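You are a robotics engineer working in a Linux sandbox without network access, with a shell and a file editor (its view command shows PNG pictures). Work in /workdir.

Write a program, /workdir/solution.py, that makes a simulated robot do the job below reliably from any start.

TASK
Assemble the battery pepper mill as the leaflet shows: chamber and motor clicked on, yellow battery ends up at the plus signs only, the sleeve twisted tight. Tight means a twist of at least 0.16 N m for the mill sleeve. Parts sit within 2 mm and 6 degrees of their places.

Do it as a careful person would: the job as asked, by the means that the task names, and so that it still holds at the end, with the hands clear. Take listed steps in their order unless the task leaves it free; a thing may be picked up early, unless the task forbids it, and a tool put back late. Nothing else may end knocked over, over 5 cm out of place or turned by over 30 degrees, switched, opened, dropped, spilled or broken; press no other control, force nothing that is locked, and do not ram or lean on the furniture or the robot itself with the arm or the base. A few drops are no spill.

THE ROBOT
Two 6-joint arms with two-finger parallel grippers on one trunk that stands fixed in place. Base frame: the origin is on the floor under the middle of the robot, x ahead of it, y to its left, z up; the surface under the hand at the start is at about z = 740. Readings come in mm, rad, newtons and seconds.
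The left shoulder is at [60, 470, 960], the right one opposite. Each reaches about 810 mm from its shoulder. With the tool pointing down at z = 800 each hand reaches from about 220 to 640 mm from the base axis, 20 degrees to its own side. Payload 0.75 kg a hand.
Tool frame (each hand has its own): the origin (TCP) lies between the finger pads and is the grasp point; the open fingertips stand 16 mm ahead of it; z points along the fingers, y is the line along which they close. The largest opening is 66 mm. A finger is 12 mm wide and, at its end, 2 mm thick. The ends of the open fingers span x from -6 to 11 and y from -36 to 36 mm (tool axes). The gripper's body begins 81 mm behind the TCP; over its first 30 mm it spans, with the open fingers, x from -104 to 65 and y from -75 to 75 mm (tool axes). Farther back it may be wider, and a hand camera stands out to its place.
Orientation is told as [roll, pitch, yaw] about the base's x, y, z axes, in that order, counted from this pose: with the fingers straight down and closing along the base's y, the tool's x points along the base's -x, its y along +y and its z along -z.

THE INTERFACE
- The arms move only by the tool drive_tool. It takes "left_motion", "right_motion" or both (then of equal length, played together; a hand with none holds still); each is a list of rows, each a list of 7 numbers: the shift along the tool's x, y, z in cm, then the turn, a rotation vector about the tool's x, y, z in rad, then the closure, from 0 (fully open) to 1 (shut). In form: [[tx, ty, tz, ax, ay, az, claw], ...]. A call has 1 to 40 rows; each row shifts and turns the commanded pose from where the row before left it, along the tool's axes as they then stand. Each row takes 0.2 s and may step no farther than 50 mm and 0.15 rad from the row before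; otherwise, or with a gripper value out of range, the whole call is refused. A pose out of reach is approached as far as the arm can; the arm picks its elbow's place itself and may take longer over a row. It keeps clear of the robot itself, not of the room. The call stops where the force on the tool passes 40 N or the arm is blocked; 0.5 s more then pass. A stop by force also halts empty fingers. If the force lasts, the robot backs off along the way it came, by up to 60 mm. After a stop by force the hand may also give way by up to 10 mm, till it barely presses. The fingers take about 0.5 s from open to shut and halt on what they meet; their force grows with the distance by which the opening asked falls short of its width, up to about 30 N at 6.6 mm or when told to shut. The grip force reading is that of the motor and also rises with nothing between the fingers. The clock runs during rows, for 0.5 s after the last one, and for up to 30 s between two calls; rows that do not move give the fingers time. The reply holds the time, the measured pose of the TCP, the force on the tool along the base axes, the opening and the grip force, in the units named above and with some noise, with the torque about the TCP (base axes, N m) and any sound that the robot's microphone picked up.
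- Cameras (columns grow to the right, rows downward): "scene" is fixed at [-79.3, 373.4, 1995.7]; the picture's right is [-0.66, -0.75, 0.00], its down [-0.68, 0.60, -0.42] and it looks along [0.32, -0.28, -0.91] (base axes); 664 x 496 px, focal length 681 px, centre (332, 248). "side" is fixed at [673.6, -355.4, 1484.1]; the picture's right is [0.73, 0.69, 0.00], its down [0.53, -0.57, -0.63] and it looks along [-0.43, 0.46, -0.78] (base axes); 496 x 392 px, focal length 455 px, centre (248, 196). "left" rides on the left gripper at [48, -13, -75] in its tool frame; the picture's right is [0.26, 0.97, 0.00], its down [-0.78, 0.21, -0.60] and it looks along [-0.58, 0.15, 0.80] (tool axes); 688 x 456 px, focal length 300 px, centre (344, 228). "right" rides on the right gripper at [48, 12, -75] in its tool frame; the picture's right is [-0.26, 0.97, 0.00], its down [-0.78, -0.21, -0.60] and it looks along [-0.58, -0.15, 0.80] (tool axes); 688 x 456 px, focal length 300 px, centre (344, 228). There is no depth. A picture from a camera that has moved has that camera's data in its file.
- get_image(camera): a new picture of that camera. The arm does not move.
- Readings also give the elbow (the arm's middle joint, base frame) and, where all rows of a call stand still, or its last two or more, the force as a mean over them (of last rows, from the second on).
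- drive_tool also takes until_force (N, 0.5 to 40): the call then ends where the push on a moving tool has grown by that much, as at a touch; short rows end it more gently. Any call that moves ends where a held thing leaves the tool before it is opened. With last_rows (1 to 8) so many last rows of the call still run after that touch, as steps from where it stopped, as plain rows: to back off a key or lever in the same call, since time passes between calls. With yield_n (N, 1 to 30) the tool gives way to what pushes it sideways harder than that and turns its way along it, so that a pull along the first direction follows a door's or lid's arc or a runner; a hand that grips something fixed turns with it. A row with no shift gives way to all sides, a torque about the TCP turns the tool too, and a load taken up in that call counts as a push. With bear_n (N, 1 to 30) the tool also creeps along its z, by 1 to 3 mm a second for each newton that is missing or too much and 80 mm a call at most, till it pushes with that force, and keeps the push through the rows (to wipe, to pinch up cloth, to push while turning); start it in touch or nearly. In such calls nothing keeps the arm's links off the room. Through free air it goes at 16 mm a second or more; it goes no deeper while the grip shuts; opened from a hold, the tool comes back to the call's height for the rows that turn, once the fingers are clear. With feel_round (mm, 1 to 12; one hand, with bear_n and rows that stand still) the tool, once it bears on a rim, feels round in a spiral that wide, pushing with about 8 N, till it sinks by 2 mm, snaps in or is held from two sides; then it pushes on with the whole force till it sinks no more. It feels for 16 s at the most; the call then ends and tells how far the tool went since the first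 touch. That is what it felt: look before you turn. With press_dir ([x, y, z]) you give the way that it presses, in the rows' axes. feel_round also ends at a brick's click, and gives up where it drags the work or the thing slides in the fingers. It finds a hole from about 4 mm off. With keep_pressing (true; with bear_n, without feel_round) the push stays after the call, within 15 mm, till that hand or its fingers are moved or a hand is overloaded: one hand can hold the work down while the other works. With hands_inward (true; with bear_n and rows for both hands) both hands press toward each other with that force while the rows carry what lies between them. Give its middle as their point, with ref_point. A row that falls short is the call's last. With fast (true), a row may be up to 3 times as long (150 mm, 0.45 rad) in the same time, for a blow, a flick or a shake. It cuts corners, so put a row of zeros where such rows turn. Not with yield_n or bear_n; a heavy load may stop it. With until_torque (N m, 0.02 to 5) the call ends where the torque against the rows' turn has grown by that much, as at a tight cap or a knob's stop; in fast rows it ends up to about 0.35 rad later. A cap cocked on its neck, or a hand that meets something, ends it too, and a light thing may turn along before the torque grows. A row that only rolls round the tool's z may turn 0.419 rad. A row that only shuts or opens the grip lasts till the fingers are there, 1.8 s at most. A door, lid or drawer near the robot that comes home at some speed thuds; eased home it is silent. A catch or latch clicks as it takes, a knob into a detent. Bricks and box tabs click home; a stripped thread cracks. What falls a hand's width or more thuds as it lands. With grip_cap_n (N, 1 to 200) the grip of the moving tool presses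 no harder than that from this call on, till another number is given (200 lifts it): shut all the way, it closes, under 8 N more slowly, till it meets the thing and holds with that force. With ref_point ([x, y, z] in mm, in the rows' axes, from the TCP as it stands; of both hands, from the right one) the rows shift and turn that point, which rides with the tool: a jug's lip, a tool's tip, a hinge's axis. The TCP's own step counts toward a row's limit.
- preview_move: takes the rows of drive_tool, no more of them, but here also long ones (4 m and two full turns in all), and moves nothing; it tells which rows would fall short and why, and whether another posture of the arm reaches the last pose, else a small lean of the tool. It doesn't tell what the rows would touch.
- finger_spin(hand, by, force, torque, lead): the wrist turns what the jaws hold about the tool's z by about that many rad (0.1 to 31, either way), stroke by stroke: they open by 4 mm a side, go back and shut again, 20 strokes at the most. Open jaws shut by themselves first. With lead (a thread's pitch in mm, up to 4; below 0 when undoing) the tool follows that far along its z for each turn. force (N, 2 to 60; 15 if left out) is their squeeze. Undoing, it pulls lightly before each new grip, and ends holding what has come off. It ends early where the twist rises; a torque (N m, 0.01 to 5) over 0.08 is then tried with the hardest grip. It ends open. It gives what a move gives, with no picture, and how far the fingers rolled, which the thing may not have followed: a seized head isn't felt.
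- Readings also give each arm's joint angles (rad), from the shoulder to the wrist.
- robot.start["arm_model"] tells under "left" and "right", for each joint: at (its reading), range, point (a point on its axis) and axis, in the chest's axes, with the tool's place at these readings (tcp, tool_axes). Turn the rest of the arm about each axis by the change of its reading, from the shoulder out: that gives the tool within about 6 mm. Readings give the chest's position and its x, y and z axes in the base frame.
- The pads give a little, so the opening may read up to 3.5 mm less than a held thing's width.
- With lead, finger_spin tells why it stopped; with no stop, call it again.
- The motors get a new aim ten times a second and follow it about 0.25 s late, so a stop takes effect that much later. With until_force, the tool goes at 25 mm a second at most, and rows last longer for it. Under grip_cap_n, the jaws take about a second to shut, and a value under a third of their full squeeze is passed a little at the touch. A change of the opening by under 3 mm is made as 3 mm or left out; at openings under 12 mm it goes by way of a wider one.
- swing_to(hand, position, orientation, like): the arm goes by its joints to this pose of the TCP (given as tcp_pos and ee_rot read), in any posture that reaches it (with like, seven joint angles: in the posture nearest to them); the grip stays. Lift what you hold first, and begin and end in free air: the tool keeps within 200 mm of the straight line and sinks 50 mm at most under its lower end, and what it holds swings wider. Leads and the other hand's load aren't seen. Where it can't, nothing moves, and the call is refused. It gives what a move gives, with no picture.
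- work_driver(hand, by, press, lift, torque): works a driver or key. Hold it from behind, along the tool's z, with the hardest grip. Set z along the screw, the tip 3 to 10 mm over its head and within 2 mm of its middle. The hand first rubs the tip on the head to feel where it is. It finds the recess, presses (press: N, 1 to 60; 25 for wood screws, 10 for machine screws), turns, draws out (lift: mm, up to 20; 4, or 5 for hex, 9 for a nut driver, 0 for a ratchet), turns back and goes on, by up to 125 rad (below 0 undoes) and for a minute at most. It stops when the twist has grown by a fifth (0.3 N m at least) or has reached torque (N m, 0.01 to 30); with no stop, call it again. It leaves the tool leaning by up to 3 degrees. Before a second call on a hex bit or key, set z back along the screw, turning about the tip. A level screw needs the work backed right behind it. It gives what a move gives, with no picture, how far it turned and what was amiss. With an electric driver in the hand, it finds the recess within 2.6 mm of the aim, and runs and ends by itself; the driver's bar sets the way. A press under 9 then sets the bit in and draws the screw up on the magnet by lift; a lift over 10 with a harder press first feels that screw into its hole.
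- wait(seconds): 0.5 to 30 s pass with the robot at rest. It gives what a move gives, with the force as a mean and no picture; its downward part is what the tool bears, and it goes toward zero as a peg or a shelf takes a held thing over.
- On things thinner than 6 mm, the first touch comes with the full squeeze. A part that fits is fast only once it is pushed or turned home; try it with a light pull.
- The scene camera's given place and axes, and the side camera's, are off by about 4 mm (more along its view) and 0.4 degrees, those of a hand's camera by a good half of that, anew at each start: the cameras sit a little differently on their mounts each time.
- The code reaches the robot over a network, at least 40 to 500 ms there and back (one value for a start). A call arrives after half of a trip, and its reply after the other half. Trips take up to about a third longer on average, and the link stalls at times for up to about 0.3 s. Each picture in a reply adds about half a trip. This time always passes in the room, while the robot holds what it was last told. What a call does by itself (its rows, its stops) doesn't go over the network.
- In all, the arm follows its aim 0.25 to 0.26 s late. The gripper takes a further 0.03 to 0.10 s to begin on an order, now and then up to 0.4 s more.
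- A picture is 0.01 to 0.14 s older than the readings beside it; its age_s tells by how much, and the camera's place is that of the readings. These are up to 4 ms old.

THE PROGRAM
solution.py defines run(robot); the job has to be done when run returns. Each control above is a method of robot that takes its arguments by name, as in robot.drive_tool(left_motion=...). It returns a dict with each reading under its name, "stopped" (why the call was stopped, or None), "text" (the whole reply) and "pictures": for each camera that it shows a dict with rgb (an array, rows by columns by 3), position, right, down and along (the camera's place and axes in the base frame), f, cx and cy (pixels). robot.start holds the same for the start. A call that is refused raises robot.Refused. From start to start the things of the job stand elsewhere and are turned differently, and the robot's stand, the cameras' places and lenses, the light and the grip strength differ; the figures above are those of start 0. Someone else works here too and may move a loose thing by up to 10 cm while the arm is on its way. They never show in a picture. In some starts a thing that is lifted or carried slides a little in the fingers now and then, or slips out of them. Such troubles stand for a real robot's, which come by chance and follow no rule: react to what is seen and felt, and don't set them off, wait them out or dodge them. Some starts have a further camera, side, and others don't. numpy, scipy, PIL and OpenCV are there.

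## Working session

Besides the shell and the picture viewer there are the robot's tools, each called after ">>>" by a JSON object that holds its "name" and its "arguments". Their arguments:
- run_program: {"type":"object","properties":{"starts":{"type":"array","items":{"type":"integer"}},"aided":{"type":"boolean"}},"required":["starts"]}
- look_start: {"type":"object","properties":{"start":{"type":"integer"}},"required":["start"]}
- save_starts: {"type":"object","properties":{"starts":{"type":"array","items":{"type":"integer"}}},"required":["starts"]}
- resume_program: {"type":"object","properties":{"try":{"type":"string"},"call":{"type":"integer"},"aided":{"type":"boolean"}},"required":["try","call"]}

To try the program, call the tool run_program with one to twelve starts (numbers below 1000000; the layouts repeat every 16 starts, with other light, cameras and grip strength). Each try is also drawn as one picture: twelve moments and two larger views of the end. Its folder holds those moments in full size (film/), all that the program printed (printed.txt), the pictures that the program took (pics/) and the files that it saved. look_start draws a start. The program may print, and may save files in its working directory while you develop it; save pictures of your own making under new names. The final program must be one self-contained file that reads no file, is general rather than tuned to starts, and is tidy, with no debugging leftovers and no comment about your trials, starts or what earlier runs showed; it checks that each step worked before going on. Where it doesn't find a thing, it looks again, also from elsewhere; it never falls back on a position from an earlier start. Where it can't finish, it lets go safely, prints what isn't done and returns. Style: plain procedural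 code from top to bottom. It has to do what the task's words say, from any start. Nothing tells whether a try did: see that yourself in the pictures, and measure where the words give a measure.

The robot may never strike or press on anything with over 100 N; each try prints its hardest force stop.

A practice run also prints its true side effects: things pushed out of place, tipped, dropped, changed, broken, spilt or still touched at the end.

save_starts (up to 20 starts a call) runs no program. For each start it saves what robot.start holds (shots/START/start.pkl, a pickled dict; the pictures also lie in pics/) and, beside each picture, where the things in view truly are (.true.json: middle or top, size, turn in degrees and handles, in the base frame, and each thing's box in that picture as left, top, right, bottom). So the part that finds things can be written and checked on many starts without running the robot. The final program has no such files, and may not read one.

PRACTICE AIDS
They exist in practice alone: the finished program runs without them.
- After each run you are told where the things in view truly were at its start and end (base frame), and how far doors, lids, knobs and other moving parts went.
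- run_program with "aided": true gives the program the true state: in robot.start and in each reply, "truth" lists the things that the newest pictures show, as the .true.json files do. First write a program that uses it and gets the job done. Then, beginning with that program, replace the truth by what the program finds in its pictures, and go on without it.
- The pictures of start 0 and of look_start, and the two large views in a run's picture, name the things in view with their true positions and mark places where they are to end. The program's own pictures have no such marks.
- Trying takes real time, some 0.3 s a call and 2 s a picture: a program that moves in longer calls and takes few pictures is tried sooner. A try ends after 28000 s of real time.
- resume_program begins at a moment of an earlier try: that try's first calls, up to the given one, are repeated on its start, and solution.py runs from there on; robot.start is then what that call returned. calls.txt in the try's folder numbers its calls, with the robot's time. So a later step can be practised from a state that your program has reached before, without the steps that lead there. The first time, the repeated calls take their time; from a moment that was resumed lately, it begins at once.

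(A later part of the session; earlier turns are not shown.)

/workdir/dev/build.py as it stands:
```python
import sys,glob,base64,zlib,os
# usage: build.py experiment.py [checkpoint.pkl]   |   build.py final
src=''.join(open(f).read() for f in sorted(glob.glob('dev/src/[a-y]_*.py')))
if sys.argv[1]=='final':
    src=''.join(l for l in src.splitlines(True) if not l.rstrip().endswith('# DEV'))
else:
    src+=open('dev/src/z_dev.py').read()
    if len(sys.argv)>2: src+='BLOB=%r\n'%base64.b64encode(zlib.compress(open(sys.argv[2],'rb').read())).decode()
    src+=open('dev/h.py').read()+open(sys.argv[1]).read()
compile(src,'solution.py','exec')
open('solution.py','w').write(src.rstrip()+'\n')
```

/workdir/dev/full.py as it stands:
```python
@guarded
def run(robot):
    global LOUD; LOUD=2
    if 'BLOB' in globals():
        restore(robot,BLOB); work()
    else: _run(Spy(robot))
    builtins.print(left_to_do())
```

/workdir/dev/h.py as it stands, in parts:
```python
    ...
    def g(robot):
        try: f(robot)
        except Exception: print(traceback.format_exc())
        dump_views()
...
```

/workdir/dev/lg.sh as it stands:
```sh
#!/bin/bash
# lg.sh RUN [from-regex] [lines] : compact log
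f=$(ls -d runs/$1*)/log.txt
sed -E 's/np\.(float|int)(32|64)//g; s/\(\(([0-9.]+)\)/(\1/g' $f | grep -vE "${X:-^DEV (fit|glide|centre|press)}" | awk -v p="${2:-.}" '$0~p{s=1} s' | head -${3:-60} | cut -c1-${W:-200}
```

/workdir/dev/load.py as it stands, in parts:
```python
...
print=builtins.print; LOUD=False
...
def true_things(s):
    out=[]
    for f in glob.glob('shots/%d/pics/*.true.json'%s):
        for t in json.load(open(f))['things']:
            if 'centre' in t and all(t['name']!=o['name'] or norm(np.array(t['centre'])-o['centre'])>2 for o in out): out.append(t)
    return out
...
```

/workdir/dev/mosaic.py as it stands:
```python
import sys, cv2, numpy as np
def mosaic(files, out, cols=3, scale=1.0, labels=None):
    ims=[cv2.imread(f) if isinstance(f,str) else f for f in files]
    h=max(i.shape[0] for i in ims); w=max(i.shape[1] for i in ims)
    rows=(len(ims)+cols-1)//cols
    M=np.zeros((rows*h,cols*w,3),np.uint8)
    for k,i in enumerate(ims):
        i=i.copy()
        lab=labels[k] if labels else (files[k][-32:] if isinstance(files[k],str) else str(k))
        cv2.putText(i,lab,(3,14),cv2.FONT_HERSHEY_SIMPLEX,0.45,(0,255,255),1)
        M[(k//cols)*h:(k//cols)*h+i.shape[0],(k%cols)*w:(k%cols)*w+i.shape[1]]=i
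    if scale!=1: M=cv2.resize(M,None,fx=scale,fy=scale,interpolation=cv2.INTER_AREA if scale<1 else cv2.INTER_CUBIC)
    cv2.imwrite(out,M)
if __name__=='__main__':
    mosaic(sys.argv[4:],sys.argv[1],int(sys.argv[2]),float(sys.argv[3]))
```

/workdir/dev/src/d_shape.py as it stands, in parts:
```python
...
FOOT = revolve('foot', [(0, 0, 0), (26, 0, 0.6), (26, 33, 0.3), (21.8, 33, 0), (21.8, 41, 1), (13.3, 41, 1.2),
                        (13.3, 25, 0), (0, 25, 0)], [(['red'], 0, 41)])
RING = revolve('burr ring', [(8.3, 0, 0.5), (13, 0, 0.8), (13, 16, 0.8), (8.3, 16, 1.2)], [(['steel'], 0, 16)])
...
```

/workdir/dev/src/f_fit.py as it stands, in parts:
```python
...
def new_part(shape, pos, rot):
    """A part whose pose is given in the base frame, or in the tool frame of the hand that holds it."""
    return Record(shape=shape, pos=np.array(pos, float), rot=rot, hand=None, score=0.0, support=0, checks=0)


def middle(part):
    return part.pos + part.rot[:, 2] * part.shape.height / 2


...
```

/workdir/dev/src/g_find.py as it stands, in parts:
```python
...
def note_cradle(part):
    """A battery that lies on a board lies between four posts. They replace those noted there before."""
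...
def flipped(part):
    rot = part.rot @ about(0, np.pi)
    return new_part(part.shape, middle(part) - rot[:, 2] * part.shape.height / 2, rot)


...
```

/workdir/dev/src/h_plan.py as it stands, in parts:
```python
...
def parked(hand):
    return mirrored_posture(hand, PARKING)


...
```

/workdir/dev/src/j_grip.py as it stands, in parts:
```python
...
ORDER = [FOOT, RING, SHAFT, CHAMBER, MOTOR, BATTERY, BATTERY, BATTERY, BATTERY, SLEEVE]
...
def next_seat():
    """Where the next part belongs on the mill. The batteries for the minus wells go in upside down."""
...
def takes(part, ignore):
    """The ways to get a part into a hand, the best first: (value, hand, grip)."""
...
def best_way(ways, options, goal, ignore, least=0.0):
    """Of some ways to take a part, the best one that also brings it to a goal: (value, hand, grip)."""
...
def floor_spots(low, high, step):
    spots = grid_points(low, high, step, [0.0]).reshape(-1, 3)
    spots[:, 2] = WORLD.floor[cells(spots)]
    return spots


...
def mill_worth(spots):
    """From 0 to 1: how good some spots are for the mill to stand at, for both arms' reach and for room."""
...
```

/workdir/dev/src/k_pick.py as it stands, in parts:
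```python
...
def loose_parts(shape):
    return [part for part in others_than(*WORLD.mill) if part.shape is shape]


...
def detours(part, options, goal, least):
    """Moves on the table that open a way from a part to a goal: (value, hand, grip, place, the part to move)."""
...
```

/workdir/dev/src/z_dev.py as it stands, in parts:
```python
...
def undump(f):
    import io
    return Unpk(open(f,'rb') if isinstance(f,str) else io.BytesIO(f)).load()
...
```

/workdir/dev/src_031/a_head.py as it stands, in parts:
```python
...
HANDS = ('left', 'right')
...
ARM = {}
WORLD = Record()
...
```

```bash
cd /workdir; cat > dev/g1.py <<'EOF'
exec(open('dev/load.py').read())
def setup(s):
    n,a,w=undump('dev/cal/%d.pkl'%s); ARM.update(a); vars(WORLD).update(w)
    parts,WORLD.floor,WORLD.stands=undump('dev/cal/f%d.pkl'%s)
    for i,p in enumerate(parts):
        if p.shape is RING and p.rot[2,2]<0: parts[i]=p=flipped(p)
    WORLD.parts=parts; WORLD.posts=[]; [note_cradle(p) for p in parts]
    WORLD.mill=[]; WORLD.reply={'t':0}; WORLD.wells=[0,1,2,3]; WORLD.troubles=0; WORLD.rng=np.random.default_rng(0)
    for h in HANDS: ARM[h].read=parked(h); ARM[h].width=66
def nm(h,g): return '%s%d/%g'%(h[0],round(np.degrees(np.arccos(-g.rot[2,2]))),g.reach) if g else '--'
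if __name__=='__main__':
  for s in map(int,sys.argv[1:]):
    setup(s); t=time.time(); foot=[p for p in WORLD.parts if p.shape is FOOT][0]
    spots=floor_spots((285,20),(450,200),10.); w=mill_worth(spots); here=mill_worth(foot.pos[None])[0]
    out='L%d foot %s %.2f -> %s %.2f'%(s,foot.pos[:2].round(),here,spots[w.argmax()][:2],w.max())
    if here<min(0.5,0.7*w.max()):
        pl=new_part(FOOT,spots[w.argmax()],np.eye(3)); v,h,g=best_way(takes(foot,[foot]),table_options,pl,[foot]); out+=' move %.2f %s'%(v,nm(h,g)); foot.pos,foot.rot=pl.pos,pl.rot
    WORLD.mill=[foot]
    for k in ORDER[1:]:
        seat=next_seat()
        for n in range(3):
            (v,h,g),P=max(((best_way(takes(p,[p]),seat_options,seat,[p]),p) for p in loose_parts(k)),key=lambda x:x[0][0])
            out+='|%s %.2f %s'%(k.name[-3:],v,nm(h,g))
            if v>=0.2: break
            t0=time.time(); d=max(detours(P,seat_options,seat,2*v),key=lambda w:w[0]); out+=' DETOUR %.2f %s %s %s t%.0f'%(d[0],nm(d[1],d[2]),d[4].shape.name,middle(d[3]).round() if d[3] else '',time.time()-t0)
            if d[0]<=2*v: break
            d[4].pos,d[4].rot=d[3].pos,d[3].rot
        P.pos,P.rot=seat.pos,seat.rot; WORLD.mill.append(P)
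    print(out,'t%.0f'%(time.time()-t),flush=True)
EOF
export OMP_NUM_THREADS=1 OPENBLAS_NUM_THREADS=1; (python3 dev/g1.py 0 1 2 3 4 5 6 7 > /tmp/a.txt 2>&1 &  python3 dev/g1.py 8 9 10 11 12 13 14 15 > /tmp/b.txt 2>&1; wait); cat /tmp/a.txt /tmp/b.txt
python3 - <<'EOF'
exec(open('dev/load.py').read())
for s in range(16):
    st=undump('dev/cal/f%d.pkl'%s)[2]
    print(s,[(x.corners.min(0).round().tolist(),x.corners.max(0).round().tolist()) for x in st],[(t['name'],np.round(t['centre']).tolist()) for t in true_things(s) if 'leaf' in t['name'] or 'card' in t['name']] if len(st)>1 else '')
EOF
```

```text
L0 foot [369. 134.] 0.28 -> [365. 100.] 0.66 move 1.00 l0/5|ing 0.66 l0/11.5|aft 1.00 l0/11|ber 1.00 l0/5|tor 0.21 l90/10|ery 0.37 r90/11.8|ery 0.35 r90/11.8|ery 0.32 r90/11.8|ery 0.31 r90/11.8|eve 0.87 r75/4 t40
L1 foot [469. 132.] 0.08 -> [305. 100.] 0.85 move 0.97 l15/5|ing 0.16 l30/11.5 DETOUR 0.40 l30/11.5 burr ring [335. 270. 748.] t3|ing 0.67 l0/11.5|aft 0.97 l15/11|ber 1.00 l0/5|tor 0.84 l90/4|ery 0.35 r90/11.8|ery 0.34 r90/11.8|ery 0.20 r90/11.8 DETOUR 0.10 r105/13.5 battery [260. -75. 747.] t18|ery 0.18 l90/11.8 DETOUR 0.10 l90/13.5 battery [455. 180. 747.] t12|eve 0.12 l75/10 DETOUR 0.29 r120/4 sleeve [260. -75. 766.] t8|eve 0.42 r105/4 t72
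L2 foot [397.  44.] 0.08 -> [305.  60.] 0.88 move 0.97 l15/5|ing 0.65 l0/11.5|aft 1.00 l0/11|ber 1.00 l0/5|tor 0.84 l90/4|ery 0.27 r90/11.8|ery 0.27 r90/11.8|ery 0.23 r90/13.5|ery 0.24 r90/13.5|eve 0.84 r90/4 t36
L3 foot [474. 202.] 0.00 -> [305. 100.] 0.82 move 1.00 l0/5|ing 0.12 l30/11.5 DETOUR 0.31 l30/11.5 burr ring [470. 150. 748.] t1|ing 0.67 l0/11.5|aft 1.00 l0/11|ber 1.00 l0/5|tor 0.29 l90/10|ery 0.24 r90/11.8|ery 0.23 r90/13.5|ery 0.15 r105/13.5 DETOUR 0.09 r90/13.5 battery [275. -75. 747.] t20|ery 0.11 l90/11.8 DETOUR 0.07 l90/13.5 battery [470. 150. 747.] t11|eve 0.02 r105/10 DETOUR 0.01 r105/10 sleeve [260. -75. 766.] t4 t66
L4 foot [507. 113.] 0.00 -> [305.  60.] 0.89 move 0.95 l30/5|ing 0.66 l0/11.5|aft 0.95 l30/11|ber 1.00 l0/5|tor 0.57 l90/4|ery 0.33 r90/11.8|ery 0.30 r90/11.8|ery 0.17 r90/13.5 DETOUR 0.11 r90/13.5 battery [ 320. -120.  747.] t13|ery 0.14 r105/13.5 DETOUR 0.08 r105/13.5 battery [ 320. -120.  747.] t15|eve 0.69 r60/4 t54
L5 foot [496.  47.] 0.00 -> [315.  60.] 0.91 move 0.92 l30/5|ing 0.46 l15/11.5|aft 0.97 l15/11|ber 0.95 l30/5|tor 0.75 l90/4|ery 0.33 r90/11.8|ery 0.30 r90/11.8|ery 0.27 r90/11.8|ery 0.23 r90/13.5|eve 0.66 r90/4 t30
L6 foot [372.  83.] 0.67 -> [335.  90.] 0.85|ing 0.67 l0/11.5|aft 1.00 l0/11|ber 1.00 l0/5|tor 0.84 l90/4|ery 0.33 r90/11.8|ery 0.32 r90/11.8|ery 0.31 r90/11.8|ery 0.27 r90/11.8|eve 0.92 r45/4 t40
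L7 foot [429.  -6.] 0.00 -> [385. 110.] 0.69 move 0.94 l30/5|ing 0.53 l15/11.5|aft 0.73 r45/11|ber 0.95 l30/5|tor 0.36 l90/10|ery 0.38 r90/11.8|ery 0.37 r90/11.8|ery 0.35 r90/11.8|ery 0.33 r90/11.8|eve 0.87 r75/4 t31
L8 foot [408.  74.] 0.37 -> [315. 100.] 0.82 move 0.97 l15/5|ing 0.66 l0/11.5|aft 0.97 l15/11|ber 0.97 l15/5|tor 0.74 l90/4|ery 0.32 r90/11.8|ery 0.31 r90/11.8|ery 0.28 r90/11.8|ery 0.24 r90/13.5|eve 0.65 r90/4 t33
L9 foot [503.  25.] 0.00 -> [405.  90.] 0.56 move 0.71 l30/5|ing 0.65 l0/11.5|aft 0.95 l30/11|ber 1.00 l0/5|tor 0.84 l90/4|ery 0.35 r90/11.8|ery 0.32 r90/11.8|ery 0.29 r90/11.8|ery 0.29 r90/11.8|eve 0.06 r105/10 DETOUR 0.15 r120/10 sleeve [260.   0. 766.] t4|eve 0.27 r105/4 t31
L10 foot [387. 167.] 0.17 -> [375. 150.] 0.31 move 1.00 l0/5|ing 0.65 l0/11.5|aft 1.00 l0/11|ber 1.00 l0/5|tor 0.83 l90/4|ery 0.35 r90/11.8|ery 0.27 r90/11.8|ery 0.23 r90/13.5|ery 0.05 l75/13.5 DETOUR 0.04 l75/13.5 battery [290. 390. 757.] t8|eve 0.87 r75/4 t47
L11 foot [448. 130.] 0.21 -> [375. 100.] 0.71 move 1.00 l0/5|ing 0.64 l0/11.5|aft 1.00 l0/11|ber 1.00 l0/5|tor 0.92 l45/4|ery 0.35 r90/11.8|ery 0.32 r90/11.8|ery 0.27 r90/11.8|ery 0.28 r90/11.8|eve 0.87 r75/4 t36
L12 foot [407.  28.] 0.00 -> [315.  60.] 0.90 move 0.97 l15/5|ing 0.67 l0/11.5|aft 0.00 -- DETOUR 0.17 l105/14 burr shaft [350. 300. 758.] t6|aft 0.25 l60/14|ber 1.00 l0/5|tor 0.64 r60/4|ery 0.31 r90/11.8|ery 0.28 r90/11.8|ery 0.25 r90/11.8|ery 0.26 r90/11.8|eve 0.87 r75/4 t41
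L13 foot [481.  74.] 0.00 -> [405.  80.] 0.57 move 0.95 l30/5|ing 0.67 l0/11.5|aft 1.00 l0/11|ber 1.00 l0/5|tor 0.87 l75/4|ery 0.36 r90/11.8|ery 0.35 r90/11.8|ery 0.28 r90/11.8|ery 0.27 r90/11.8|eve 0.60 r90/4 t29
L14 foot [408.  86.] 0.06 -> [425. 100.] 0.46 move 1.00 l0/5|ing 0.67 l0/11.5|aft 0.95 l30/11|ber 1.00 l0/5|tor 0.55 l90/4|ery 0.28 r90/11.8|ery 0.27 r90/11.8|ery 0.24 r90/13.5|ery 0.25 r90/11.8|eve 0.84 r90/4 t35
L15 foot [488. 142.] 0.00 -> [295.  30.] 0.71 move 0.97 l15/5|ing 0.31 l30/11.5|aft 1.00 l0/11|ber 1.00 l0/5|tor 0.84 l90/4|ery 0.28 r90/11.8|ery 0.16 l90/11.8 DETOUR 0.11 l90/13.5 battery [380. 180. 747.] t16|ery 0.14 r105/13.5 DETOUR 0.00 -- battery  t8|ery 0.00 -- DETOUR 0.01 l45/4 sleeve [380. 180. 813.] t17|ery 0.01 l90/13.5 DETOUR 0.00 l90/13.5 battery [395. 315. 757.] t8|eve 0.97 l15/4 t84
0 [([516.0, -75.0, 729.0], [852.0, 365.0, 1004.0]), ([699.0, -565.0, 730.0], [1035.0, -272.0, 1005.0])] [('leaflet', [635.0, 142.0, 873.0])]
1 [([642.0, -74.0, 730.0], [960.0, 360.0, 1005.0]), ([809.0, -527.0, 730.0], [1095.0, -231.0, 1005.0])] [('leaflet', [753.0, 146.0, 873.0])]
2 [([557.0, -133.0, 729.0], [886.0, 308.0, 1004.0])] 
3 [([608.0, -44.0, 730.0], [927.0, 379.0, 1005.0]), ([813.0, -527.0, 730.0], [1128.0, -209.0, 1005.0])] [('leaflet', [715.0, 160.0, 873.0])]
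4 [([662.0, -124.0, 727.0], [1008.0, 331.0, 1002.0])] 
5 [([630.0, -167.0, 730.0], [951.0, 270.0, 1005.0])] 
6 [([521.0, -106.0, 730.0], [871.0, 345.0, 1005.0])] 
7 [([582.0, -276.0, 730.0], [895.0, 150.0, 1005.0])] 
8 [([582.0, -93.0, 729.0], [918.0, 352.0, 1004.0])] 
9 [([621.0, -237.0, 728.0], [961.0, 214.0, 1003.0])] 
10 [([521.0, -38.0, 728.0], [894.0, 433.0, 1003.0]), ([710.0, -530.0, 730.0], [1015.0, -232.0, 1005.0])] []
11 [([567.0, -119.0, 729.0], [938.0, 351.0, 1004.0])] 
12 [([564.0, -196.0, 729.0], [894.0, 248.0, 1004.0])] 
13 [([592.0, -164.0, 730.0], [917.0, 270.0, 1005.0])] 
14 [([569.0, -215.0, 728.0], [930.0, 250.0, 1003.0])] 
15 [([620.0, -54.0, 729.0], [947.0, 383.0, 1004.0])] 
```

```bash
cd /workdir; python3 dev/build.py dev/full.py
```

```text
(no output)
```

>>> {"name": "run_program", "arguments": {"starts": [129,131,137,138,140,143]}}

```text
start 129: the program ran to its end; ended at 1584 s after 1089 calls; force stops 0; side effects: mill cell2 is still touched; picture: runs/034_start129/film.png
truly, at the start (base frame, mm): mill foot middle [472.0, 134.0, 760.0], turned -114.0 degrees; burr ring middle [582.0, 99.0, 748.0], turned 125.0 degrees; burr shaft middle [590.0, 236.0, 769.0], turned 79.0 degrees; battery middle [406.0, 25.0, 757.0], turned -95.0 degrees; battery middle [402.0, -21.0, 757.0], turned -95.0 degrees; battery middle [398.0, -67.0, 757.0], turned -95.0 degrees; battery middle [393.0, -113.0, 757.0], turned -95.0 degrees; pepper chamber middle [525.0, 427.0, 772.0], turned 1.0 degrees; motor unit middle [507.0, 246.0, 764.0], turned -103.0 degrees; mill sleeve middle [491.0, -4.0, 776.0], turned -36.0 degrees; battery parts board middle [450.0, -48.0, 749.0], turned -95.0 degrees; milk chocolate middle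 [395.0, -305.0, 748.0], turned -87.0 degrees; marshmallow pack middle [480.0, -303.0, 752.0], turned -94.0 degrees; mint chocolate middle [320.0, -305.0, 748.0], turned -93.0 degrees; cracker pack middle [580.0, -287.0, 751.0], turned -88.0 degrees; grinder parts board middle [475.0, 385.0, 745.0], turned -94.0 degrees
truly, at the end (base frame, mm): mill foot middle [282.0, 47.0, 766.0], turned -1.0 degrees; burr ring middle [281.0, 19.0, 759.0], turned -1.0 degrees; burr shaft middle [281.0, 11.0, 763.0], turned -77.0 degrees; battery middle [406.0, 24.0, 757.0], turned -95.0 degrees; battery middle [403.0, -22.0, 757.0], turned -95.0 degrees; battery middle [305.0, -339.0, 1013.0], turned 91.0 degrees; battery middle [268.0, -177.0, 747.0], turned 76.0 degrees; pepper chamber middle [281.0, 11.0, 766.0], turned -3.0 degrees; motor unit middle [278.0, -57.0, 765.0], turned 178.0 degrees; mill sleeve middle [492.0, -4.0, 776.0], turned -35.0 degrees; mint chocolate middle [320.0, -305.0, 748.0], turned -93.0 degrees; milk chocolate middle [395.0, -305.0, 748.0], turned -87.0 degrees; brown pizza box left front ear middle [358.0, -402.0, 741.0], turned to -0.0 degrees (shut 90.0, open 0.0); marshmallow pack middle [480.0, -303.0, 752.0], turned -94.0 degrees; brown pizza box inner wall middle [306.0, -505.0, 741.0], turned to 0.0 degrees (shut 90.0, open 0.0); grinder parts board middle [475.0, 385.0, 745.0], turned -94.0 degrees
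truly, parts that move: brown pizza box left front ear turns from 90 (shut) to 0 (open) degrees: -0 at the start, -0 to -0 on the way, -0 at the end; brown pizza box inner wall turns from 90 (shut) to 0 (open) degrees: 0 at the start, 0 to 0 on the way, 0 at the end; brown pizza box wall top turns from 90 (shut) to 0 (open) degrees: -0 at the start, -0 to -0 on the way, -0 at the end; brown pizza box left side turns from 90 (shut) to 0 (open) degrees: 0 at the start, 0 to 0 on the way, 0 at the end; brown pizza box front wall turns from 90 (shut) to 0 (open) degrees: -0 at the start, -0 to -0 on the way, -0 at the end
['put on the battery', 'put on the battery', 'put on the battery', 'put on the battery', 'put on the sleeve', 'twist the sleeve tight']

start 131: the program ran to its end; ended at 1424 s after 1102 calls; force stops 0; side effects: mill cell2 is still touched; picture: runs/034_start131/film.png
truly, at the start (base frame, mm): mill foot middle [474.0, 198.0, 760.0], turned -92.0 degrees; burr ring middle [584.0, 92.0, 748.0], turned 116.0 degrees; burr shaft middle [315.0, 268.0, 769.0], turned -178.0 degrees; battery middle [405.0, 13.0, 757.0], turned -90.0 degrees; battery middle [405.0, -33.0, 757.0], turned -90.0 degrees; battery middle [405.0, -79.0, 757.0], turned -90.0 degrees; battery middle [405.0, -125.0, 757.0], turned -90.0 degrees; pepper chamber middle [514.0, 304.0, 772.0], turned 67.0 degrees; motor unit middle [602.0, 432.0, 764.0], turned -92.0 degrees; mill sleeve middle [567.0, -41.0, 773.0], turned -83.0 degrees; grinder parts board middle [476.0, 398.0, 745.0], turned -93.0 degrees; battery parts board middle [455.0, -55.0, 749.0], turned -90.0 degrees; mint chocolate middle [320.0, -305.0, 748.0], turned -93.0 degrees; milk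 chocolate middle [395.0, -305.0, 748.0], turned -87.0 degrees
truly, at the end (base frame, mm): mill foot middle [305.0, 95.0, 760.0], turned -124.0 degrees; burr ring middle [306.0, 96.0, 773.0], turned -93.0 degrees; burr shaft middle [306.0, 96.0, 794.0], turned 161.0 degrees; battery middle [405.0, 13.0, 757.0], turned -90.0 degrees; battery middle [405.0, -33.0, 757.0], turned -90.0 degrees; battery middle [294.0, -343.0, 1010.0], turned 89.0 degrees; battery middle [305.0, 108.0, 906.0], turned 22.0 degrees; pepper chamber middle [305.0, 95.0, 797.0], turned 35.0 degrees; motor unit middle [305.0, 95.0, 865.0], turned 52.0 degrees; mill sleeve middle [567.0, -41.0, 773.0], turned -83.0 degrees; mint chocolate middle [320.0, -305.0, 748.0], turned -93.0 degrees; brown pizza box left front ear middle [358.0, -402.0, 741.0], turned to -0.0 degrees (shut 90.0, open 0.0); milk chocolate middle [395.0, -305.0, 748.0], turned -87.0 degrees; brown pizza box inner wall middle [306.0, -505.0, 741.0], turned to 0.0 degrees (shut 90.0, open 0.0); brown pizza box wall top middle [333.0, -505.0, 741.0], turned to -0.0 degrees (shut 90.0, open 0.0); brown pizza box front wall middle [360.0, -505.0, 741.0], turned to -0.0 degrees (shut 90.0, open 0.0)
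truly, parts that move: brown pizza box left front ear turns from 90 (shut) to 0 (open) degrees: -0 at the start, -0 to -0 on the way, -0 at the end; brown pizza box inner wall turns from 90 (shut) to 0 (open) degrees: 0 at the start, 0 to 0 on the way, 0 at the end; brown pizza box wall top turns from 90 (shut) to 0 (open) degrees: -0 at the start, -0 to -0 on the way, -0 at the end; brown pizza box left side turns from 90 (shut) to 0 (open) degrees: 0 at the start, 0 to 0 on the way, 0 at the end; brown pizza box front wall turns from 90 (shut) to 0 (open) degrees: -0 at the start, -0 to -0 on the way, -0 at the end; brown pizza box left back ear turns from 90 (shut) to 0 (open) degrees: 0 at the start, 0 to 0 on the way, 0 at the end
['put on the battery', 'put on the battery', 'put on the battery', 'put on the battery', 'put on the sleeve', 'twist the sleeve tight']

start 137: the program ran to its end; ended at 1565 s after 1154 calls; force stops 0; side effects: mill cell3 is still touched; picture: runs/034_start137/film.png
truly, at the start (base frame, mm): mill foot middle [503.0, 20.0, 760.0], turned -128.0 degrees; burr ring middle [331.0, 75.0, 748.0], turned -90.0 degrees; burr shaft middle [400.0, -18.0, 769.0], turned -47.0 degrees; battery middle [405.0, -137.0, 757.0], turned -90.0 degrees; battery middle [405.0, -183.0, 757.0], turned -90.0 degrees; battery middle [405.0, -229.0, 757.0], turned -90.0 degrees; battery middle [405.0, -275.0, 757.0], turned -90.0 degrees; pepper chamber middle [495.0, 152.0, 772.0], turned -2.0 degrees; motor unit middle [324.0, 216.0, 770.0], turned -166.0 degrees; mill sleeve middle [583.0, -188.0, 766.0], turned -4.0 degrees; grinder parts board middle [466.0, 223.0, 745.0], turned -106.0 degrees; battery parts board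 middle [455.0, -205.0, 749.0], turned -90.0 degrees; mint chocolate middle [320.0, -455.0, 748.0], turned -93.0 degrees; milk chocolate middle [395.0, -455.0, 748.0], turned -87.0 degrees; marshmallow pack middle [480.0, -453.0, 752.0], turned -94.0 degrees; cracker pack middle [580.0, -437.0, 751.0], turned -88.0 degrees
truly, at the end (base frame, mm): mill foot middle [410.0, 83.0, 760.0], turned -49.0 degrees; burr ring middle [410.0, 84.0, 773.0], turned -91.0 degrees; burr shaft middle [410.0, 84.0, 794.0], turned -8.0 degrees; battery middle [404.0, -140.0, 757.0], turned -89.0 degrees; battery middle [405.0, -186.0, 757.0], turned -89.0 degrees; battery middle [401.0, 94.0, 906.0], turned -61.0 degrees; battery middle [299.0, -343.0, 1012.0], turned 89.0 degrees; pepper chamber middle [410.0, 83.0, 797.0], turned -12.0 degrees; motor unit middle [410.0, 83.0, 865.0], turned 88.0 degrees; mill sleeve middle [583.0, -188.0, 766.0], turned -4.0 degrees; mint chocolate middle [320.0, -455.0, 748.0], turned -93.0 degrees; milk chocolate middle [395.0, -455.0, 748.0], turned -87.0 degrees; grinder parts board middle [466.0, 223.0, 745.0], turned -106.0 degrees; marshmallow pack middle [480.0, -453.0, 752.0], turned -94.0 degrees; battery parts board middle [455.0, -208.0, 749.0], turned -89.0 degrees; brown pizza box left front ear middle [358.0, -552.0, 741.0], turned to -0.0 degrees (shut 90.0, open 0.0)
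truly, parts that move: brown pizza box left front ear turns from 90 (shut) to 0 (open) degrees: -0 at the start, -0 to -0 on the way, -0 at the end; brown pizza box left side turns from 90 (shut) to 0 (open) degrees: 0 at the start, 0 to 0 on the way, 0 at the end; brown pizza box inner wall turns from 90 (shut) to 0 (open) degrees: 0 at the start, 0 to 0 on the way, 0 at the end
['put on the battery', 'put on the battery', 'put on the battery', 'put on the battery', 'put on the sleeve', 'twist the sleeve tight']

start 138: the program ran to its end; ended at 1871 s after 1070 calls; force stops 0; side effects: mill cell2 is still touched; picture: runs/034_start138/film.png
truly, at the start (base frame, mm): mill foot middle [380.0, 166.0, 760.0], turned -89.0 degrees; burr ring middle [292.0, 149.0, 748.0], turned 61.0 degrees; burr shaft middle [294.0, 228.0, 769.0], turned -64.0 degrees; battery middle [350.0, 34.0, 757.0], turned -119.0 degrees; battery middle [328.0, -6.0, 757.0], turned -119.0 degrees; battery middle [306.0, -47.0, 757.0], turned -119.0 degrees; battery middle [284.0, -87.0, 757.0], turned -119.0 degrees; pepper chamber middle [317.0, 308.0, 772.0], turned -118.0 degrees; motor unit middle [366.0, 433.0, 772.0], turned -40.0 degrees; mill sleeve middle [395.0, -55.0, 776.0], turned -165.0 degrees; battery parts board middle [361.0, -50.0, 749.0], turned -119.0 degrees; grinder parts board middle [339.0, 364.0, 745.0], turned -92.0 degrees; marshmallow pack middle [380.0, -303.0, 752.0], turned -94.0 degrees; milk chocolate middle [295.0, -305.0, 748.0], turned -87.0 degrees; cracker pack middle [480.0, -287.0, 751.0], turned -88.0 degrees; mint chocolate middle [220.0, -305.0, 748.0], turned -93.0 degrees
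truly, at the end (base frame, mm): mill foot middle [366.0, 154.0, 760.0], turned -86.0 degrees; burr ring middle [366.0, 154.0, 773.0], turned 63.0 degrees; burr shaft middle [366.0, 154.0, 794.0], turned -60.0 degrees; battery middle [378.0, 158.0, 906.0], turned -47.0 degrees; battery middle [327.0, -9.0, 757.0], turned -118.0 degrees; battery middle [299.0, -343.0, 1009.0], turned 91.0 degrees; battery middle [283.0, -90.0, 757.0], turned -118.0 degrees; pepper chamber middle [366.0, 154.0, 797.0], turned -124.0 degrees; motor unit middle [366.0, 154.0, 865.0], turned 158.0 degrees; mill sleeve middle [389.0, -38.0, 776.0], turned 109.0 degrees; milk chocolate middle [295.0, -305.0, 748.0], turned -87.0 degrees; grinder parts board middle [339.0, 364.0, 745.0], turned -92.0 degrees; marshmallow pack middle [380.0, -303.0, 752.0], turned -94.0 degrees; mint chocolate middle [220.0, -305.0, 748.0], turned -93.0 degrees; brown pizza box left front ear middle [258.0, -402.0, 741.0], turned to -0.0 degrees (shut 90.0, open 0.0); brown pizza box left side middle [368.0, -402.0, 741.0], turned to 0.0 degrees (shut 90.0, open 0.0)
truly, parts that move: brown pizza box left front ear turns from 90 (shut) to 0 (open) degrees: -0 at the start, -0 to -0 on the way, -0 at the end; brown pizza box left side turns from 90 (shut) to 0 (open) degrees: 0 at the start, 0 to 0 on the way, 0 at the end; brown pizza box left back ear turns from 90 (shut) to 0 (open) degrees: 0 at the start, 0 to 0 on the way, 0 at the end; brown pizza box left lid wing turns from 90 (shut) to 0 (open) degrees: 0 at the start, 0 to 0 on the way, 0 at the end; brown pizza box front wall turns from 90 (shut) to 0 (open) degrees: -0 at the start, -0 to -0 on the way, -0 at the end
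['put on the battery', 'put on the battery', 'put on the battery', 'put on the battery', 'put on the sleeve', 'twist the sleeve tight']

start 140: the program ran to its end; ended at 2161 s after 1379 calls; force stops 0; side effects: mill cell1 is still touched; picture: runs/034_start140/film.png
truly, at the start (base frame, mm): mill foot middle [407.0, 29.0, 760.0], turned -87.0 degrees; burr ring middle [383.0, 400.0, 748.0], turned -139.0 degrees; burr shaft middle [271.0, 333.0, 747.0], turned 76.0 degrees; battery middle [355.0, -87.0, 757.0], turned -90.0 degrees; battery middle [355.0, -133.0, 757.0], turned -90.0 degrees; battery middle [355.0, -179.0, 757.0], turned -90.0 degrees; battery middle [355.0, -225.0, 757.0], turned -90.0 degrees; pepper chamber middle [406.0, 186.0, 772.0], turned 92.0 degrees; motor unit middle [481.0, 8.0, 764.0], turned 151.0 degrees; mill sleeve middle [513.0, -111.0, 776.0], turned 142.0 degrees; battery parts board middle [405.0, -155.0, 749.0], turned -90.0 degrees; grinder parts board middle [405.0, 240.0, 745.0], turned -93.0 degrees; leaflet middle [679.0, 29.0, 873.0], turned -87.0 degrees; milk chocolate middle [345.0, -405.0, 748.0], turned -87.0 degrees; mint chocolate middle [270.0, -405.0, 748.0], turned -93.0 degrees; marshmallow pack middle [430.0, -402.0, 752.0], turned -94.0 degrees
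truly, at the end (base frame, mm): mill foot middle [317.0, 60.0, 760.0], turned -110.0 degrees; burr ring middle [318.0, 60.0, 773.0], turned -178.0 degrees; burr shaft middle [317.0, 60.0, 794.0], turned -114.0 degrees; battery middle [355.0, -89.0, 757.0], turned -90.0 degrees; battery middle [304.0, -340.0, 1007.0], turned 92.0 degrees; battery middle [355.0, -181.0, 757.0], turned -90.0 degrees; battery middle [324.0, 71.0, 906.0], turned 33.0 degrees; pepper chamber middle [317.0, 60.0, 797.0], turned 64.0 degrees; motor unit middle [317.0, 60.0, 865.0], turned 19.0 degrees; mill sleeve middle [508.0, -109.0, 775.0], turned 136.0 degrees; mint chocolate middle [270.0, -405.0, 748.0], turned -93.0 degrees; milk chocolate middle [345.0, -405.0, 748.0], turned -87.0 degrees; marshmallow pack middle [430.0, -402.0, 752.0], turned -94.0 degrees; grinder parts board middle [405.0, 240.0, 745.0], turned -93.0 degrees; brown pizza box left front ear middle [309.0, -502.0, 741.0], turned to -0.0 degrees (shut 90.0, open 0.0); brown pizza box left side middle [418.0, -502.0, 741.0], turned to 0.0 degrees (shut 90.0, open 0.0)
truly, parts that move: brown pizza box left front ear turns from 90 (shut) to 0 (open) degrees: -0 at the start, -0 to -0 on the way, -0 at the end; brown pizza box left side turns from 90 (shut) to 0 (open) degrees: 0 at the start, 0 to 0 on the way, 0 at the end; brown pizza box left back ear turns from 90 (shut) to 0 (open) degrees: 0 at the start, 0 to 0 on the way, 0 at the end
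['put on the battery', 'put on the battery', 'put on the battery', 'put on the battery', 'put on the sleeve', 'twist the sleeve tight']

start 143: the program ran to its end; ended at 851 s after 662 calls; force stops 0; side effects: mill motor is still touched; picture: runs/034_start143/film.png
truly, at the start (base frame, mm): mill foot middle [491.0, 138.0, 760.0], turned -91.0 degrees; burr ring middle [350.0, 362.0, 753.0], turned -105.0 degrees; burr shaft middle [323.0, 93.0, 769.0], turned -147.0 degrees; battery middle [428.0, 47.0, 757.0], turned -94.0 degrees; battery middle [425.0, 1.0, 757.0], turned -94.0 degrees; battery middle [422.0, -45.0, 757.0], turned -94.0 degrees; battery middle [419.0, -90.0, 757.0], turned -94.0 degrees; pepper chamber middle [540.0, 271.0, 772.0], turned 24.0 degrees; motor unit middle [332.0, 237.0, 764.0], turned -115.0 degrees; mill sleeve middle [523.0, -27.0, 823.0], turned -94.0 degrees; battery parts board middle [474.0, -24.0, 749.0], turned -94.0 degrees; grinder parts board middle [461.0, 347.0, 745.0], turned -107.0 degrees; mint chocolate middle [320.0, -305.0, 748.0], turned -93.0 degrees; milk chocolate middle [395.0, -305.0, 748.0], turned -87.0 degrees; marshmallow pack middle [480.0, -303.0, 752.0], turned -94.0 degrees; cracker pack middle [580.0, -287.0, 751.0], turned -88.0 degrees
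truly, at the end (base frame, mm): mill foot middle [297.0, 29.0, 760.0], turned -140.0 degrees; burr ring middle [297.0, 29.0, 773.0], turned -97.0 degrees; burr shaft middle [297.0, 28.0, 794.0], turned -154.0 degrees; battery middle [428.0, 47.0, 757.0], turned -94.0 degrees; battery middle [425.0, 1.0, 757.0], turned -94.0 degrees; battery middle [422.0, -45.0, 757.0], turned -94.0 degrees; battery middle [419.0, -90.0, 757.0], turned -94.0 degrees; pepper chamber middle [297.0, 29.0, 797.0], turned -17.0 degrees; motor unit middle [315.0, 337.0, 1016.0], turned -84.0 degrees; mill sleeve middle [523.0, -27.0, 823.0], turned -94.0 degrees; mint chocolate middle [320.0, -305.0, 748.0], turned -93.0 degrees; brown pizza box left front ear middle [358.0, -402.0, 741.0], turned to -0.0 degrees (shut 90.0, open 0.0); milk chocolate middle [395.0, -305.0, 748.0], turned -87.0 degrees; grinder parts board middle [461.0, 347.0, 745.0], turned -107.0 degrees; brown pizza box inner wall middle [306.0, -505.0, 741.0], turned to 0.0 degrees (shut 90.0, open 0.0); brown pizza box wall top middle [333.0, -505.0, 741.0], turned to -0.0 degrees (shut 90.0, open 0.0)
truly, parts that move: brown pizza box left front ear turns from 90 (shut) to 0 (open) degrees: -0 at the start, -0 to -0 on the way, -0 at the end; brown pizza box inner wall turns from 90 (shut) to 0 (open) degrees: 0 at the start, 0 to 0 on the way, 0 at the end; brown pizza box wall top turns from 90 (shut) to 0 (open) degrees: -0 at the start, -0 to -0 on the way, -0 at the end; brown pizza box left side turns from 90 (shut) to 0 (open) degrees: 0 at the start, 0 to 0 on the way, 0 at the end; brown pizza box front wall turns from 90 (shut) to 0 (open) degrees: -0 at the start, -0 to -0 on the way, -0 at the end
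['put on the motor', 'put on the battery', 'put on the battery', 'put on the battery', 'put on the battery', 'put on the sleeve', 'twist the sleeve tight']
```

```bash
cd /workdir; for s in 129 131 137 138 140 143; do echo "--- $s"; grep -E "^[0-9]+ s:|Error|Not done" runs/034_start$s/log.txt | cut -c1-130 | awk '{k=$0; sub(/^[0-9]+ s: /,"",k); if(k==p) n++; else {if(n) print "   x" n; print; n=0}; p=k} END{if(n) print "   x" n}'; tail -30 runs/034_start$s/log.txt | grep "=== mill" | tail -1; done
```

```text
--- 129
898 s: the battery is not where it was taken to be
1013 s: not to be seen: battery
1130 s: the battery stops 50 mm over its place
   x8
Not done: put on the battery, put on the battery, put on the battery, put on the battery, put on the sleeve, twist the sleeve tigh
=== mill 5 [307.9  99.2 739.9] cpu 213 MB 457
--- 131
290 s: the left hand finds no way to bring the burr ring to the mill
812 s: the battery is not where it was taken to be
913 s: not to be seen: battery
1023 s: the battery stops 50 mm over its place
   x8
Not done: put on the battery, put on the battery, put on the battery, put on the battery, put on the sleeve, twist the sleeve tigh
=== mill 5 [307.3  97.3 740.1] cpu 209 MB 462
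--- 137
209 s: the foot is not where it was taken to be
945 s: the battery is not where it was taken to be
1060 s: not to be seen: battery
1162 s: the battery stops 50 mm over its place
   x3
1356 s: the battery stops 51 mm over its place
1405 s: the battery stops 50 mm over its place
   x1
1499 s: the battery stops 51 mm over its place
1549 s: the battery stops 50 mm over its place
Not done: put on the battery, put on the battery, put on the battery, put on the battery, put on the sleeve, twist the sleeve tigh
=== mill 5 [408.3  87.4 739.5] cpu 203 MB 485
--- 138
742 s: the motor stops 7 mm over its place
934 s: the fingers did not get hold of the battery
1081 s: the battery is not where it was taken to be
1225 s: not to be seen: battery
1356 s: the battery stops 50 mm over its place
   x7
Not done: put on the battery, put on the battery, put on the battery, put on the battery, put on the sleeve, twist the sleeve tigh
=== mill 5 [373.6 153.3 739.6] cpu 242 MB 474
--- 140
116 s: not to be seen: motor
1382 s: the battery is not where it was taken to be
1514 s: not to be seen: battery
1594 s: the fingers did not get hold of the battery
1715 s: the battery stops 50 mm over its place
   x5
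2082 s: the battery stops 51 mm over its place
   x1
Not done: put on the battery, put on the battery, put on the battery, put on the battery, put on the sleeve, twist the sleeve tigh
=== mill 5 [317.9  59.3 739.6] cpu 281 MB 473
--- 143
238 s: the left hand finds no way to bring the burr ring to the mill
   x2
758 s: the motor is not held as it should be
   x11
Not done: put on the motor, put on the battery, put on the battery, put on the battery, put on the battery, put on the sleeve, twi
=== mill 4 [293.8  32.5 740.3] cpu 90 MB 449
```

```bash
cd /workdir; X='^DEV (fit|glide|centre|press|arrived)' W=170 dev/lg.sh 034_start131 "=== mill 5" 36; echo; X='^DEV (glide|centre|press|arrived)' W=170 dev/lg.sh 034_start143 "plan motor" 400 | grep -v "^DEV fit.*\] \[.*\.\|labels" | head -24
```

```text
=== mill 5 [307.  100.2 740.7] cpu 77 MB 449
DEV labels 43.0 41.6 88.5
DEV locate motor 5 2 0.47 0.47 0.47 0.47 0.47 0.47 0.43 [-1.1 -1.2 -0.8]
CHECKPOINT 15 call 589 t 709.7
=== mill 5 [305.9  98.9 739.9] cpu 79 MB 449
DEV locate battery 1 2 0.45 0.25 0.45 0.45 0.26 0.26 0.19 [0.  0.1 0.1]
DEV examine battery [(0.45, 215, 89), (0.37, 214, 91)] [-0.  0. -0.] [ 408.2 -121.1  756. ]
DEV polarity 0.8670976082740789
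DEV plan battery 0.23 right (90, 13.5) 741.1
DEV locate battery 1 1 0.52 0.28 0.17 0.17 0.31 0.17 0.18 [-0.2  0.2  0.1]
DEV closed battery 12.7 23.4
DEV locate motor 5 2 0.44 0.43 0.43 0.43 0.44 0.43 0.43 [ 0.3 -0.1 -0.2]
DEV lined [True, True, True] [-0.3 -0.1 -1.4] 0.47 0.44
DEV height 28.8 entry 36 release 30 [-7.5 -9.5  3.9]
CHECKPOINT 16 call 654 t 807.8
=== mill 5 [306.   99.8 740.2] cpu 101 MB 449
DEV locate battery 6 0 [0. 0. 0.]
812 s: the battery is not where it was taken to be
CHECKPOINT 17 call 658 t 815.8
=== mill 5 [306.   99.8 740.2] cpu 105 MB 449
DEV locate sleeve 1 5 0.66 [ 0.4 -0.6 -0.3]
DEV locate battery 1 5 0.44 [-0.1 -0.7 -0.2]
DEV locate battery 1 5 0.45 [ 0.1 -0.5 -0.1]
DEV locate battery 1 5 0.43 [ 0.1 -0.3 -0.3]
DEV locate motor 5 5 0.42 [-0.2 -0.6 -0.5]
DEV locate motor 5 5 0.05 [0. 0. 0.]
DEV locate motor 5 5 0.42 [-0.1  0.9 -0.5]
DEV locate motor 5 5 0.10 [0. 0. 0.]
DEV locate motor 5 5 0.04 [0. 0. 0.]
DEV locate motor 5 5 0.07 [0. 0. 0.]
DEV locate motor 5 5 0.05 [0. 0. 0.]
DEV locate motor 5 5 0.04 [0. 0. 0.]
DEV seated? [(0.0, 0), (0.0, 0), (0.0, 0), (0.0, 0), (0.0, 0)] 0.0
DEV found battery [([396.0, -46.0, 776.0], 0.15), ([397.0, -4.0, 776.0], 0.09)]
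913 s: not to be seen: battery
CHECKPOINT 18 call 742 t 927.4

DEV plan motor 0.84 left (90, 4) 731.6
DEV locate motor 1 1 0.55 0.55 0.54 0.55 0.55 0.15 0.55 [ 0.6 -0.3 -0.5]
DEV closed motor 43.0 29.8
758 s: the motor is not held as it should be
CHECKPOINT 16 call 588 t 761.5
=== mill 4 [293.8  32.5 740.3] cpu 87 MB 449
DEV plan motor 1.0 left (90, 4) 761.5
768 s: the motor is not held as it should be
CHECKPOINT 17 call 595 t 771.8
=== mill 4 [293.8  32.5 740.3] cpu 88 MB 449
DEV plan motor 1.0 left (90, 4) 771.8
774 s: the motor is not held as it should be
CHECKPOINT 18 call 601 t 777.3
=== mill 4 [293.8  32.5 740.3] cpu 88 MB 449
DEV plan motor 1.0 left (90, 4) 777.3
781 s: the motor is not held as it should be
CHECKPOINT 19 call 608 t 784.8
=== mill 4 [293.8  32.5 740.3] cpu 88 MB 449
DEV plan motor 1.0 left (90, 4) 784.8
789 s: the motor is not held as it should be
CHECKPOINT 20 call 615 t 792.4
=== mill 4 [293.8  32.5 740.3] cpu 88 MB 449
DEV plan motor 1.0 left (90, 4) 792.4
796 s: the motor is not held as it should be
```

```bash
cd /workdir; tail -12 runs/034_start129/log.txt | cut -c1-250; echo; grep -n "finds no way" -B12 runs/034_start143/log.txt | grep -v "DEV fit" | cut -c1-200 | head -40; echo; grep "plan motor" -A60 runs/034_start143/log.txt | grep -A8 "closed motor" | cut -c1-200 | head
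```

```text
DEV locate motor 5 2 0.47 0.47 0.47 0.47 0.47 0.47 0.47 [-0.6 -0.9 -0.5]
DEV fit [('battery', 0.58, 159), ('foot', 0.33, 64), ('burr ring', 0.0, 0), ('burr shaft', 0.0, 0), ('chamber', 0.65, 102), ('motor', 0.47, 484)] [[-0.1, -0.0, 0.2, 0.0, -0.1, 0.1], [-0.0, 0.4, -0.2, 0.1, -0.1, -1.0]] [ 0.2 -0.8]
DEV glide 17.3(1.3,0.0|3) 9.5(1.1,0.0|2) 6.6(1.0,0.0|3) 4.4(0.2,0.0|3) 3.8(0.8,0.9|6) 4.3(1.0,2.9|-3) 4.3(1.1,4.4|-1) 4.2(1.4,5.8|-1) 4.5(0.1,7.5|-1) 4.4(0.2,9.0|-0) 4.3(0.4,10.4|1) 4.3(1.0,11.8|1) 4.2(0.9,13.3|1)
DEV fit [('battery', 0.53, 228), ('foot', 0.31, 64), ('burr ring', 0.0, 0), ('burr shaft', 0.0, 0), ('chamber', 0.63, 165), ('motor', 0.47, 642)] [[-0.8, -0.0, 1.1, 0.0, -1.5, -0.2], [-0.6, -0.2, 0.5, -0.0, 0.1, 0.8]] [-0.7 -0.9  0.2  0.8]
DEV lined [True, True, True] [ 0.5  0.6 -1.3] 0.53 0.49
DEV glide 19.8(0.4,0.0|4) 19.6(0.2,4.7|7)
DEV height 49.6 entry 36 release 30 [-5.1 -5.6  6.6]
1569 s: the battery stops 50 mm over its place
CHECKPOINT 25 call 1085 t 1572.6
=== mill 5 [307.9  99.2 739.9] cpu 213 MB 457
   #1088 drive_tool {}: heard: thud
Not done: put on the battery, put on the battery, put on the battery, put on the battery, put on the sleeve, twist the sleeve tight

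190-DEV locate burr ring 1 1 0.73 0.73 0.30 0.73 0.73 0.74 0.73 [-0.2  0.1  0.3]
192-DEV glide 40.0(2.1,0.0|3) 31.0(2.3,0.0|4) 23.3(2.1,0.0|5) 16.8(1.6,0.0|4) 12.6(1.1,0.0|5) 8.9(1.3,0.0|4) 7.0(0.8,0.0|6) 6.1(0.9,0.0|5) 3.6(0.5,0.0|4) 2.2(0.9,0.0|5) 0.3(0.4,0.0|5)
193-DEV centre c0.4,-0.0
194-DEV closed burr ring 24.9 28.8
196:238 s: the left hand finds no way to bring the burr ring to the mill
--
240-DEV locate burr ring 1 1 0.77 0.33 0.77 0.07 0.09 0.14 0.08 [-0.3 -0.3  0.2]
242-DEV glide 28.5(1.2,0.0|2) 21.3(1.0,0.0|4) 15.6(1.2,0.0|2) 10.4(2.7,0.0|4) 9.6(1.3,0.0|4) 6.8(1.6,0.0|4) 5.5(0.4,0.0|4) 5.4(1.4,1.4|4) 5.1(2.0,2.7|4) 2.7(0.3,0.0|3) 0.7(0.8,0.0|4) -1.0(1.4,0.0|4)
243-DEV centre c-1.3,0.3 c-0.9,0.1 c0.3,-0.0
244-DEV closed burr ring 24.8 29.1
246:304 s: the left hand finds no way to bring the burr ring to the mill
--
290-DEV locate burr ring 1 1 0.81 0.80 0.09 0.31 0.80 0.80 0.80 [0.3 0.1 0.4]
292-DEV glide 31.6(1.1,0.0|1) 24.1(0.2,0.0|3) 16.6(0.2,0.0|3) 12.5(0.2,0.0|3) 9.1(0.6,0.0|4) 5.4(0.6,0.0|3) 3.1(1.0,0.0|3) 2.9(2.4,1.3|3) 0.2(0.1,0.0|3)
293-DEV centre c-0.0,0.1
294-DEV closed burr ring 24.8 29.6
296:365 s: the left hand finds no way to bring the burr ring to the mill

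DEV closed motor 43.0 29.8
DEV fit [('motor', 0.1, 304)] [[-2.3, 0.1, -1.8, 0.0, -0.4, -0.6]] []
DEV fit [('motor', 0.1, 328)] [[1.0, 0.5, -6.2, 0.2, 6.6, -0.5]] []
758 s: the motor is not held as it should be
CHECKPOINT 16 call 588 t 761.5
=== mill 4 [293.8  32.5 740.3] cpu 87 MB 449
DEV plan motor 1.0 left (90, 4) 761.5
DEV fit [('motor', 0.09, 310)] [[2.3, -0.0, -3.1, 0.1, 1.8, -0.2]] []
DEV fit [('motor', 0.12, 374)] [[-2.2, -0.1, 2.4, -0.6, 15.8, -0.0]] []
```

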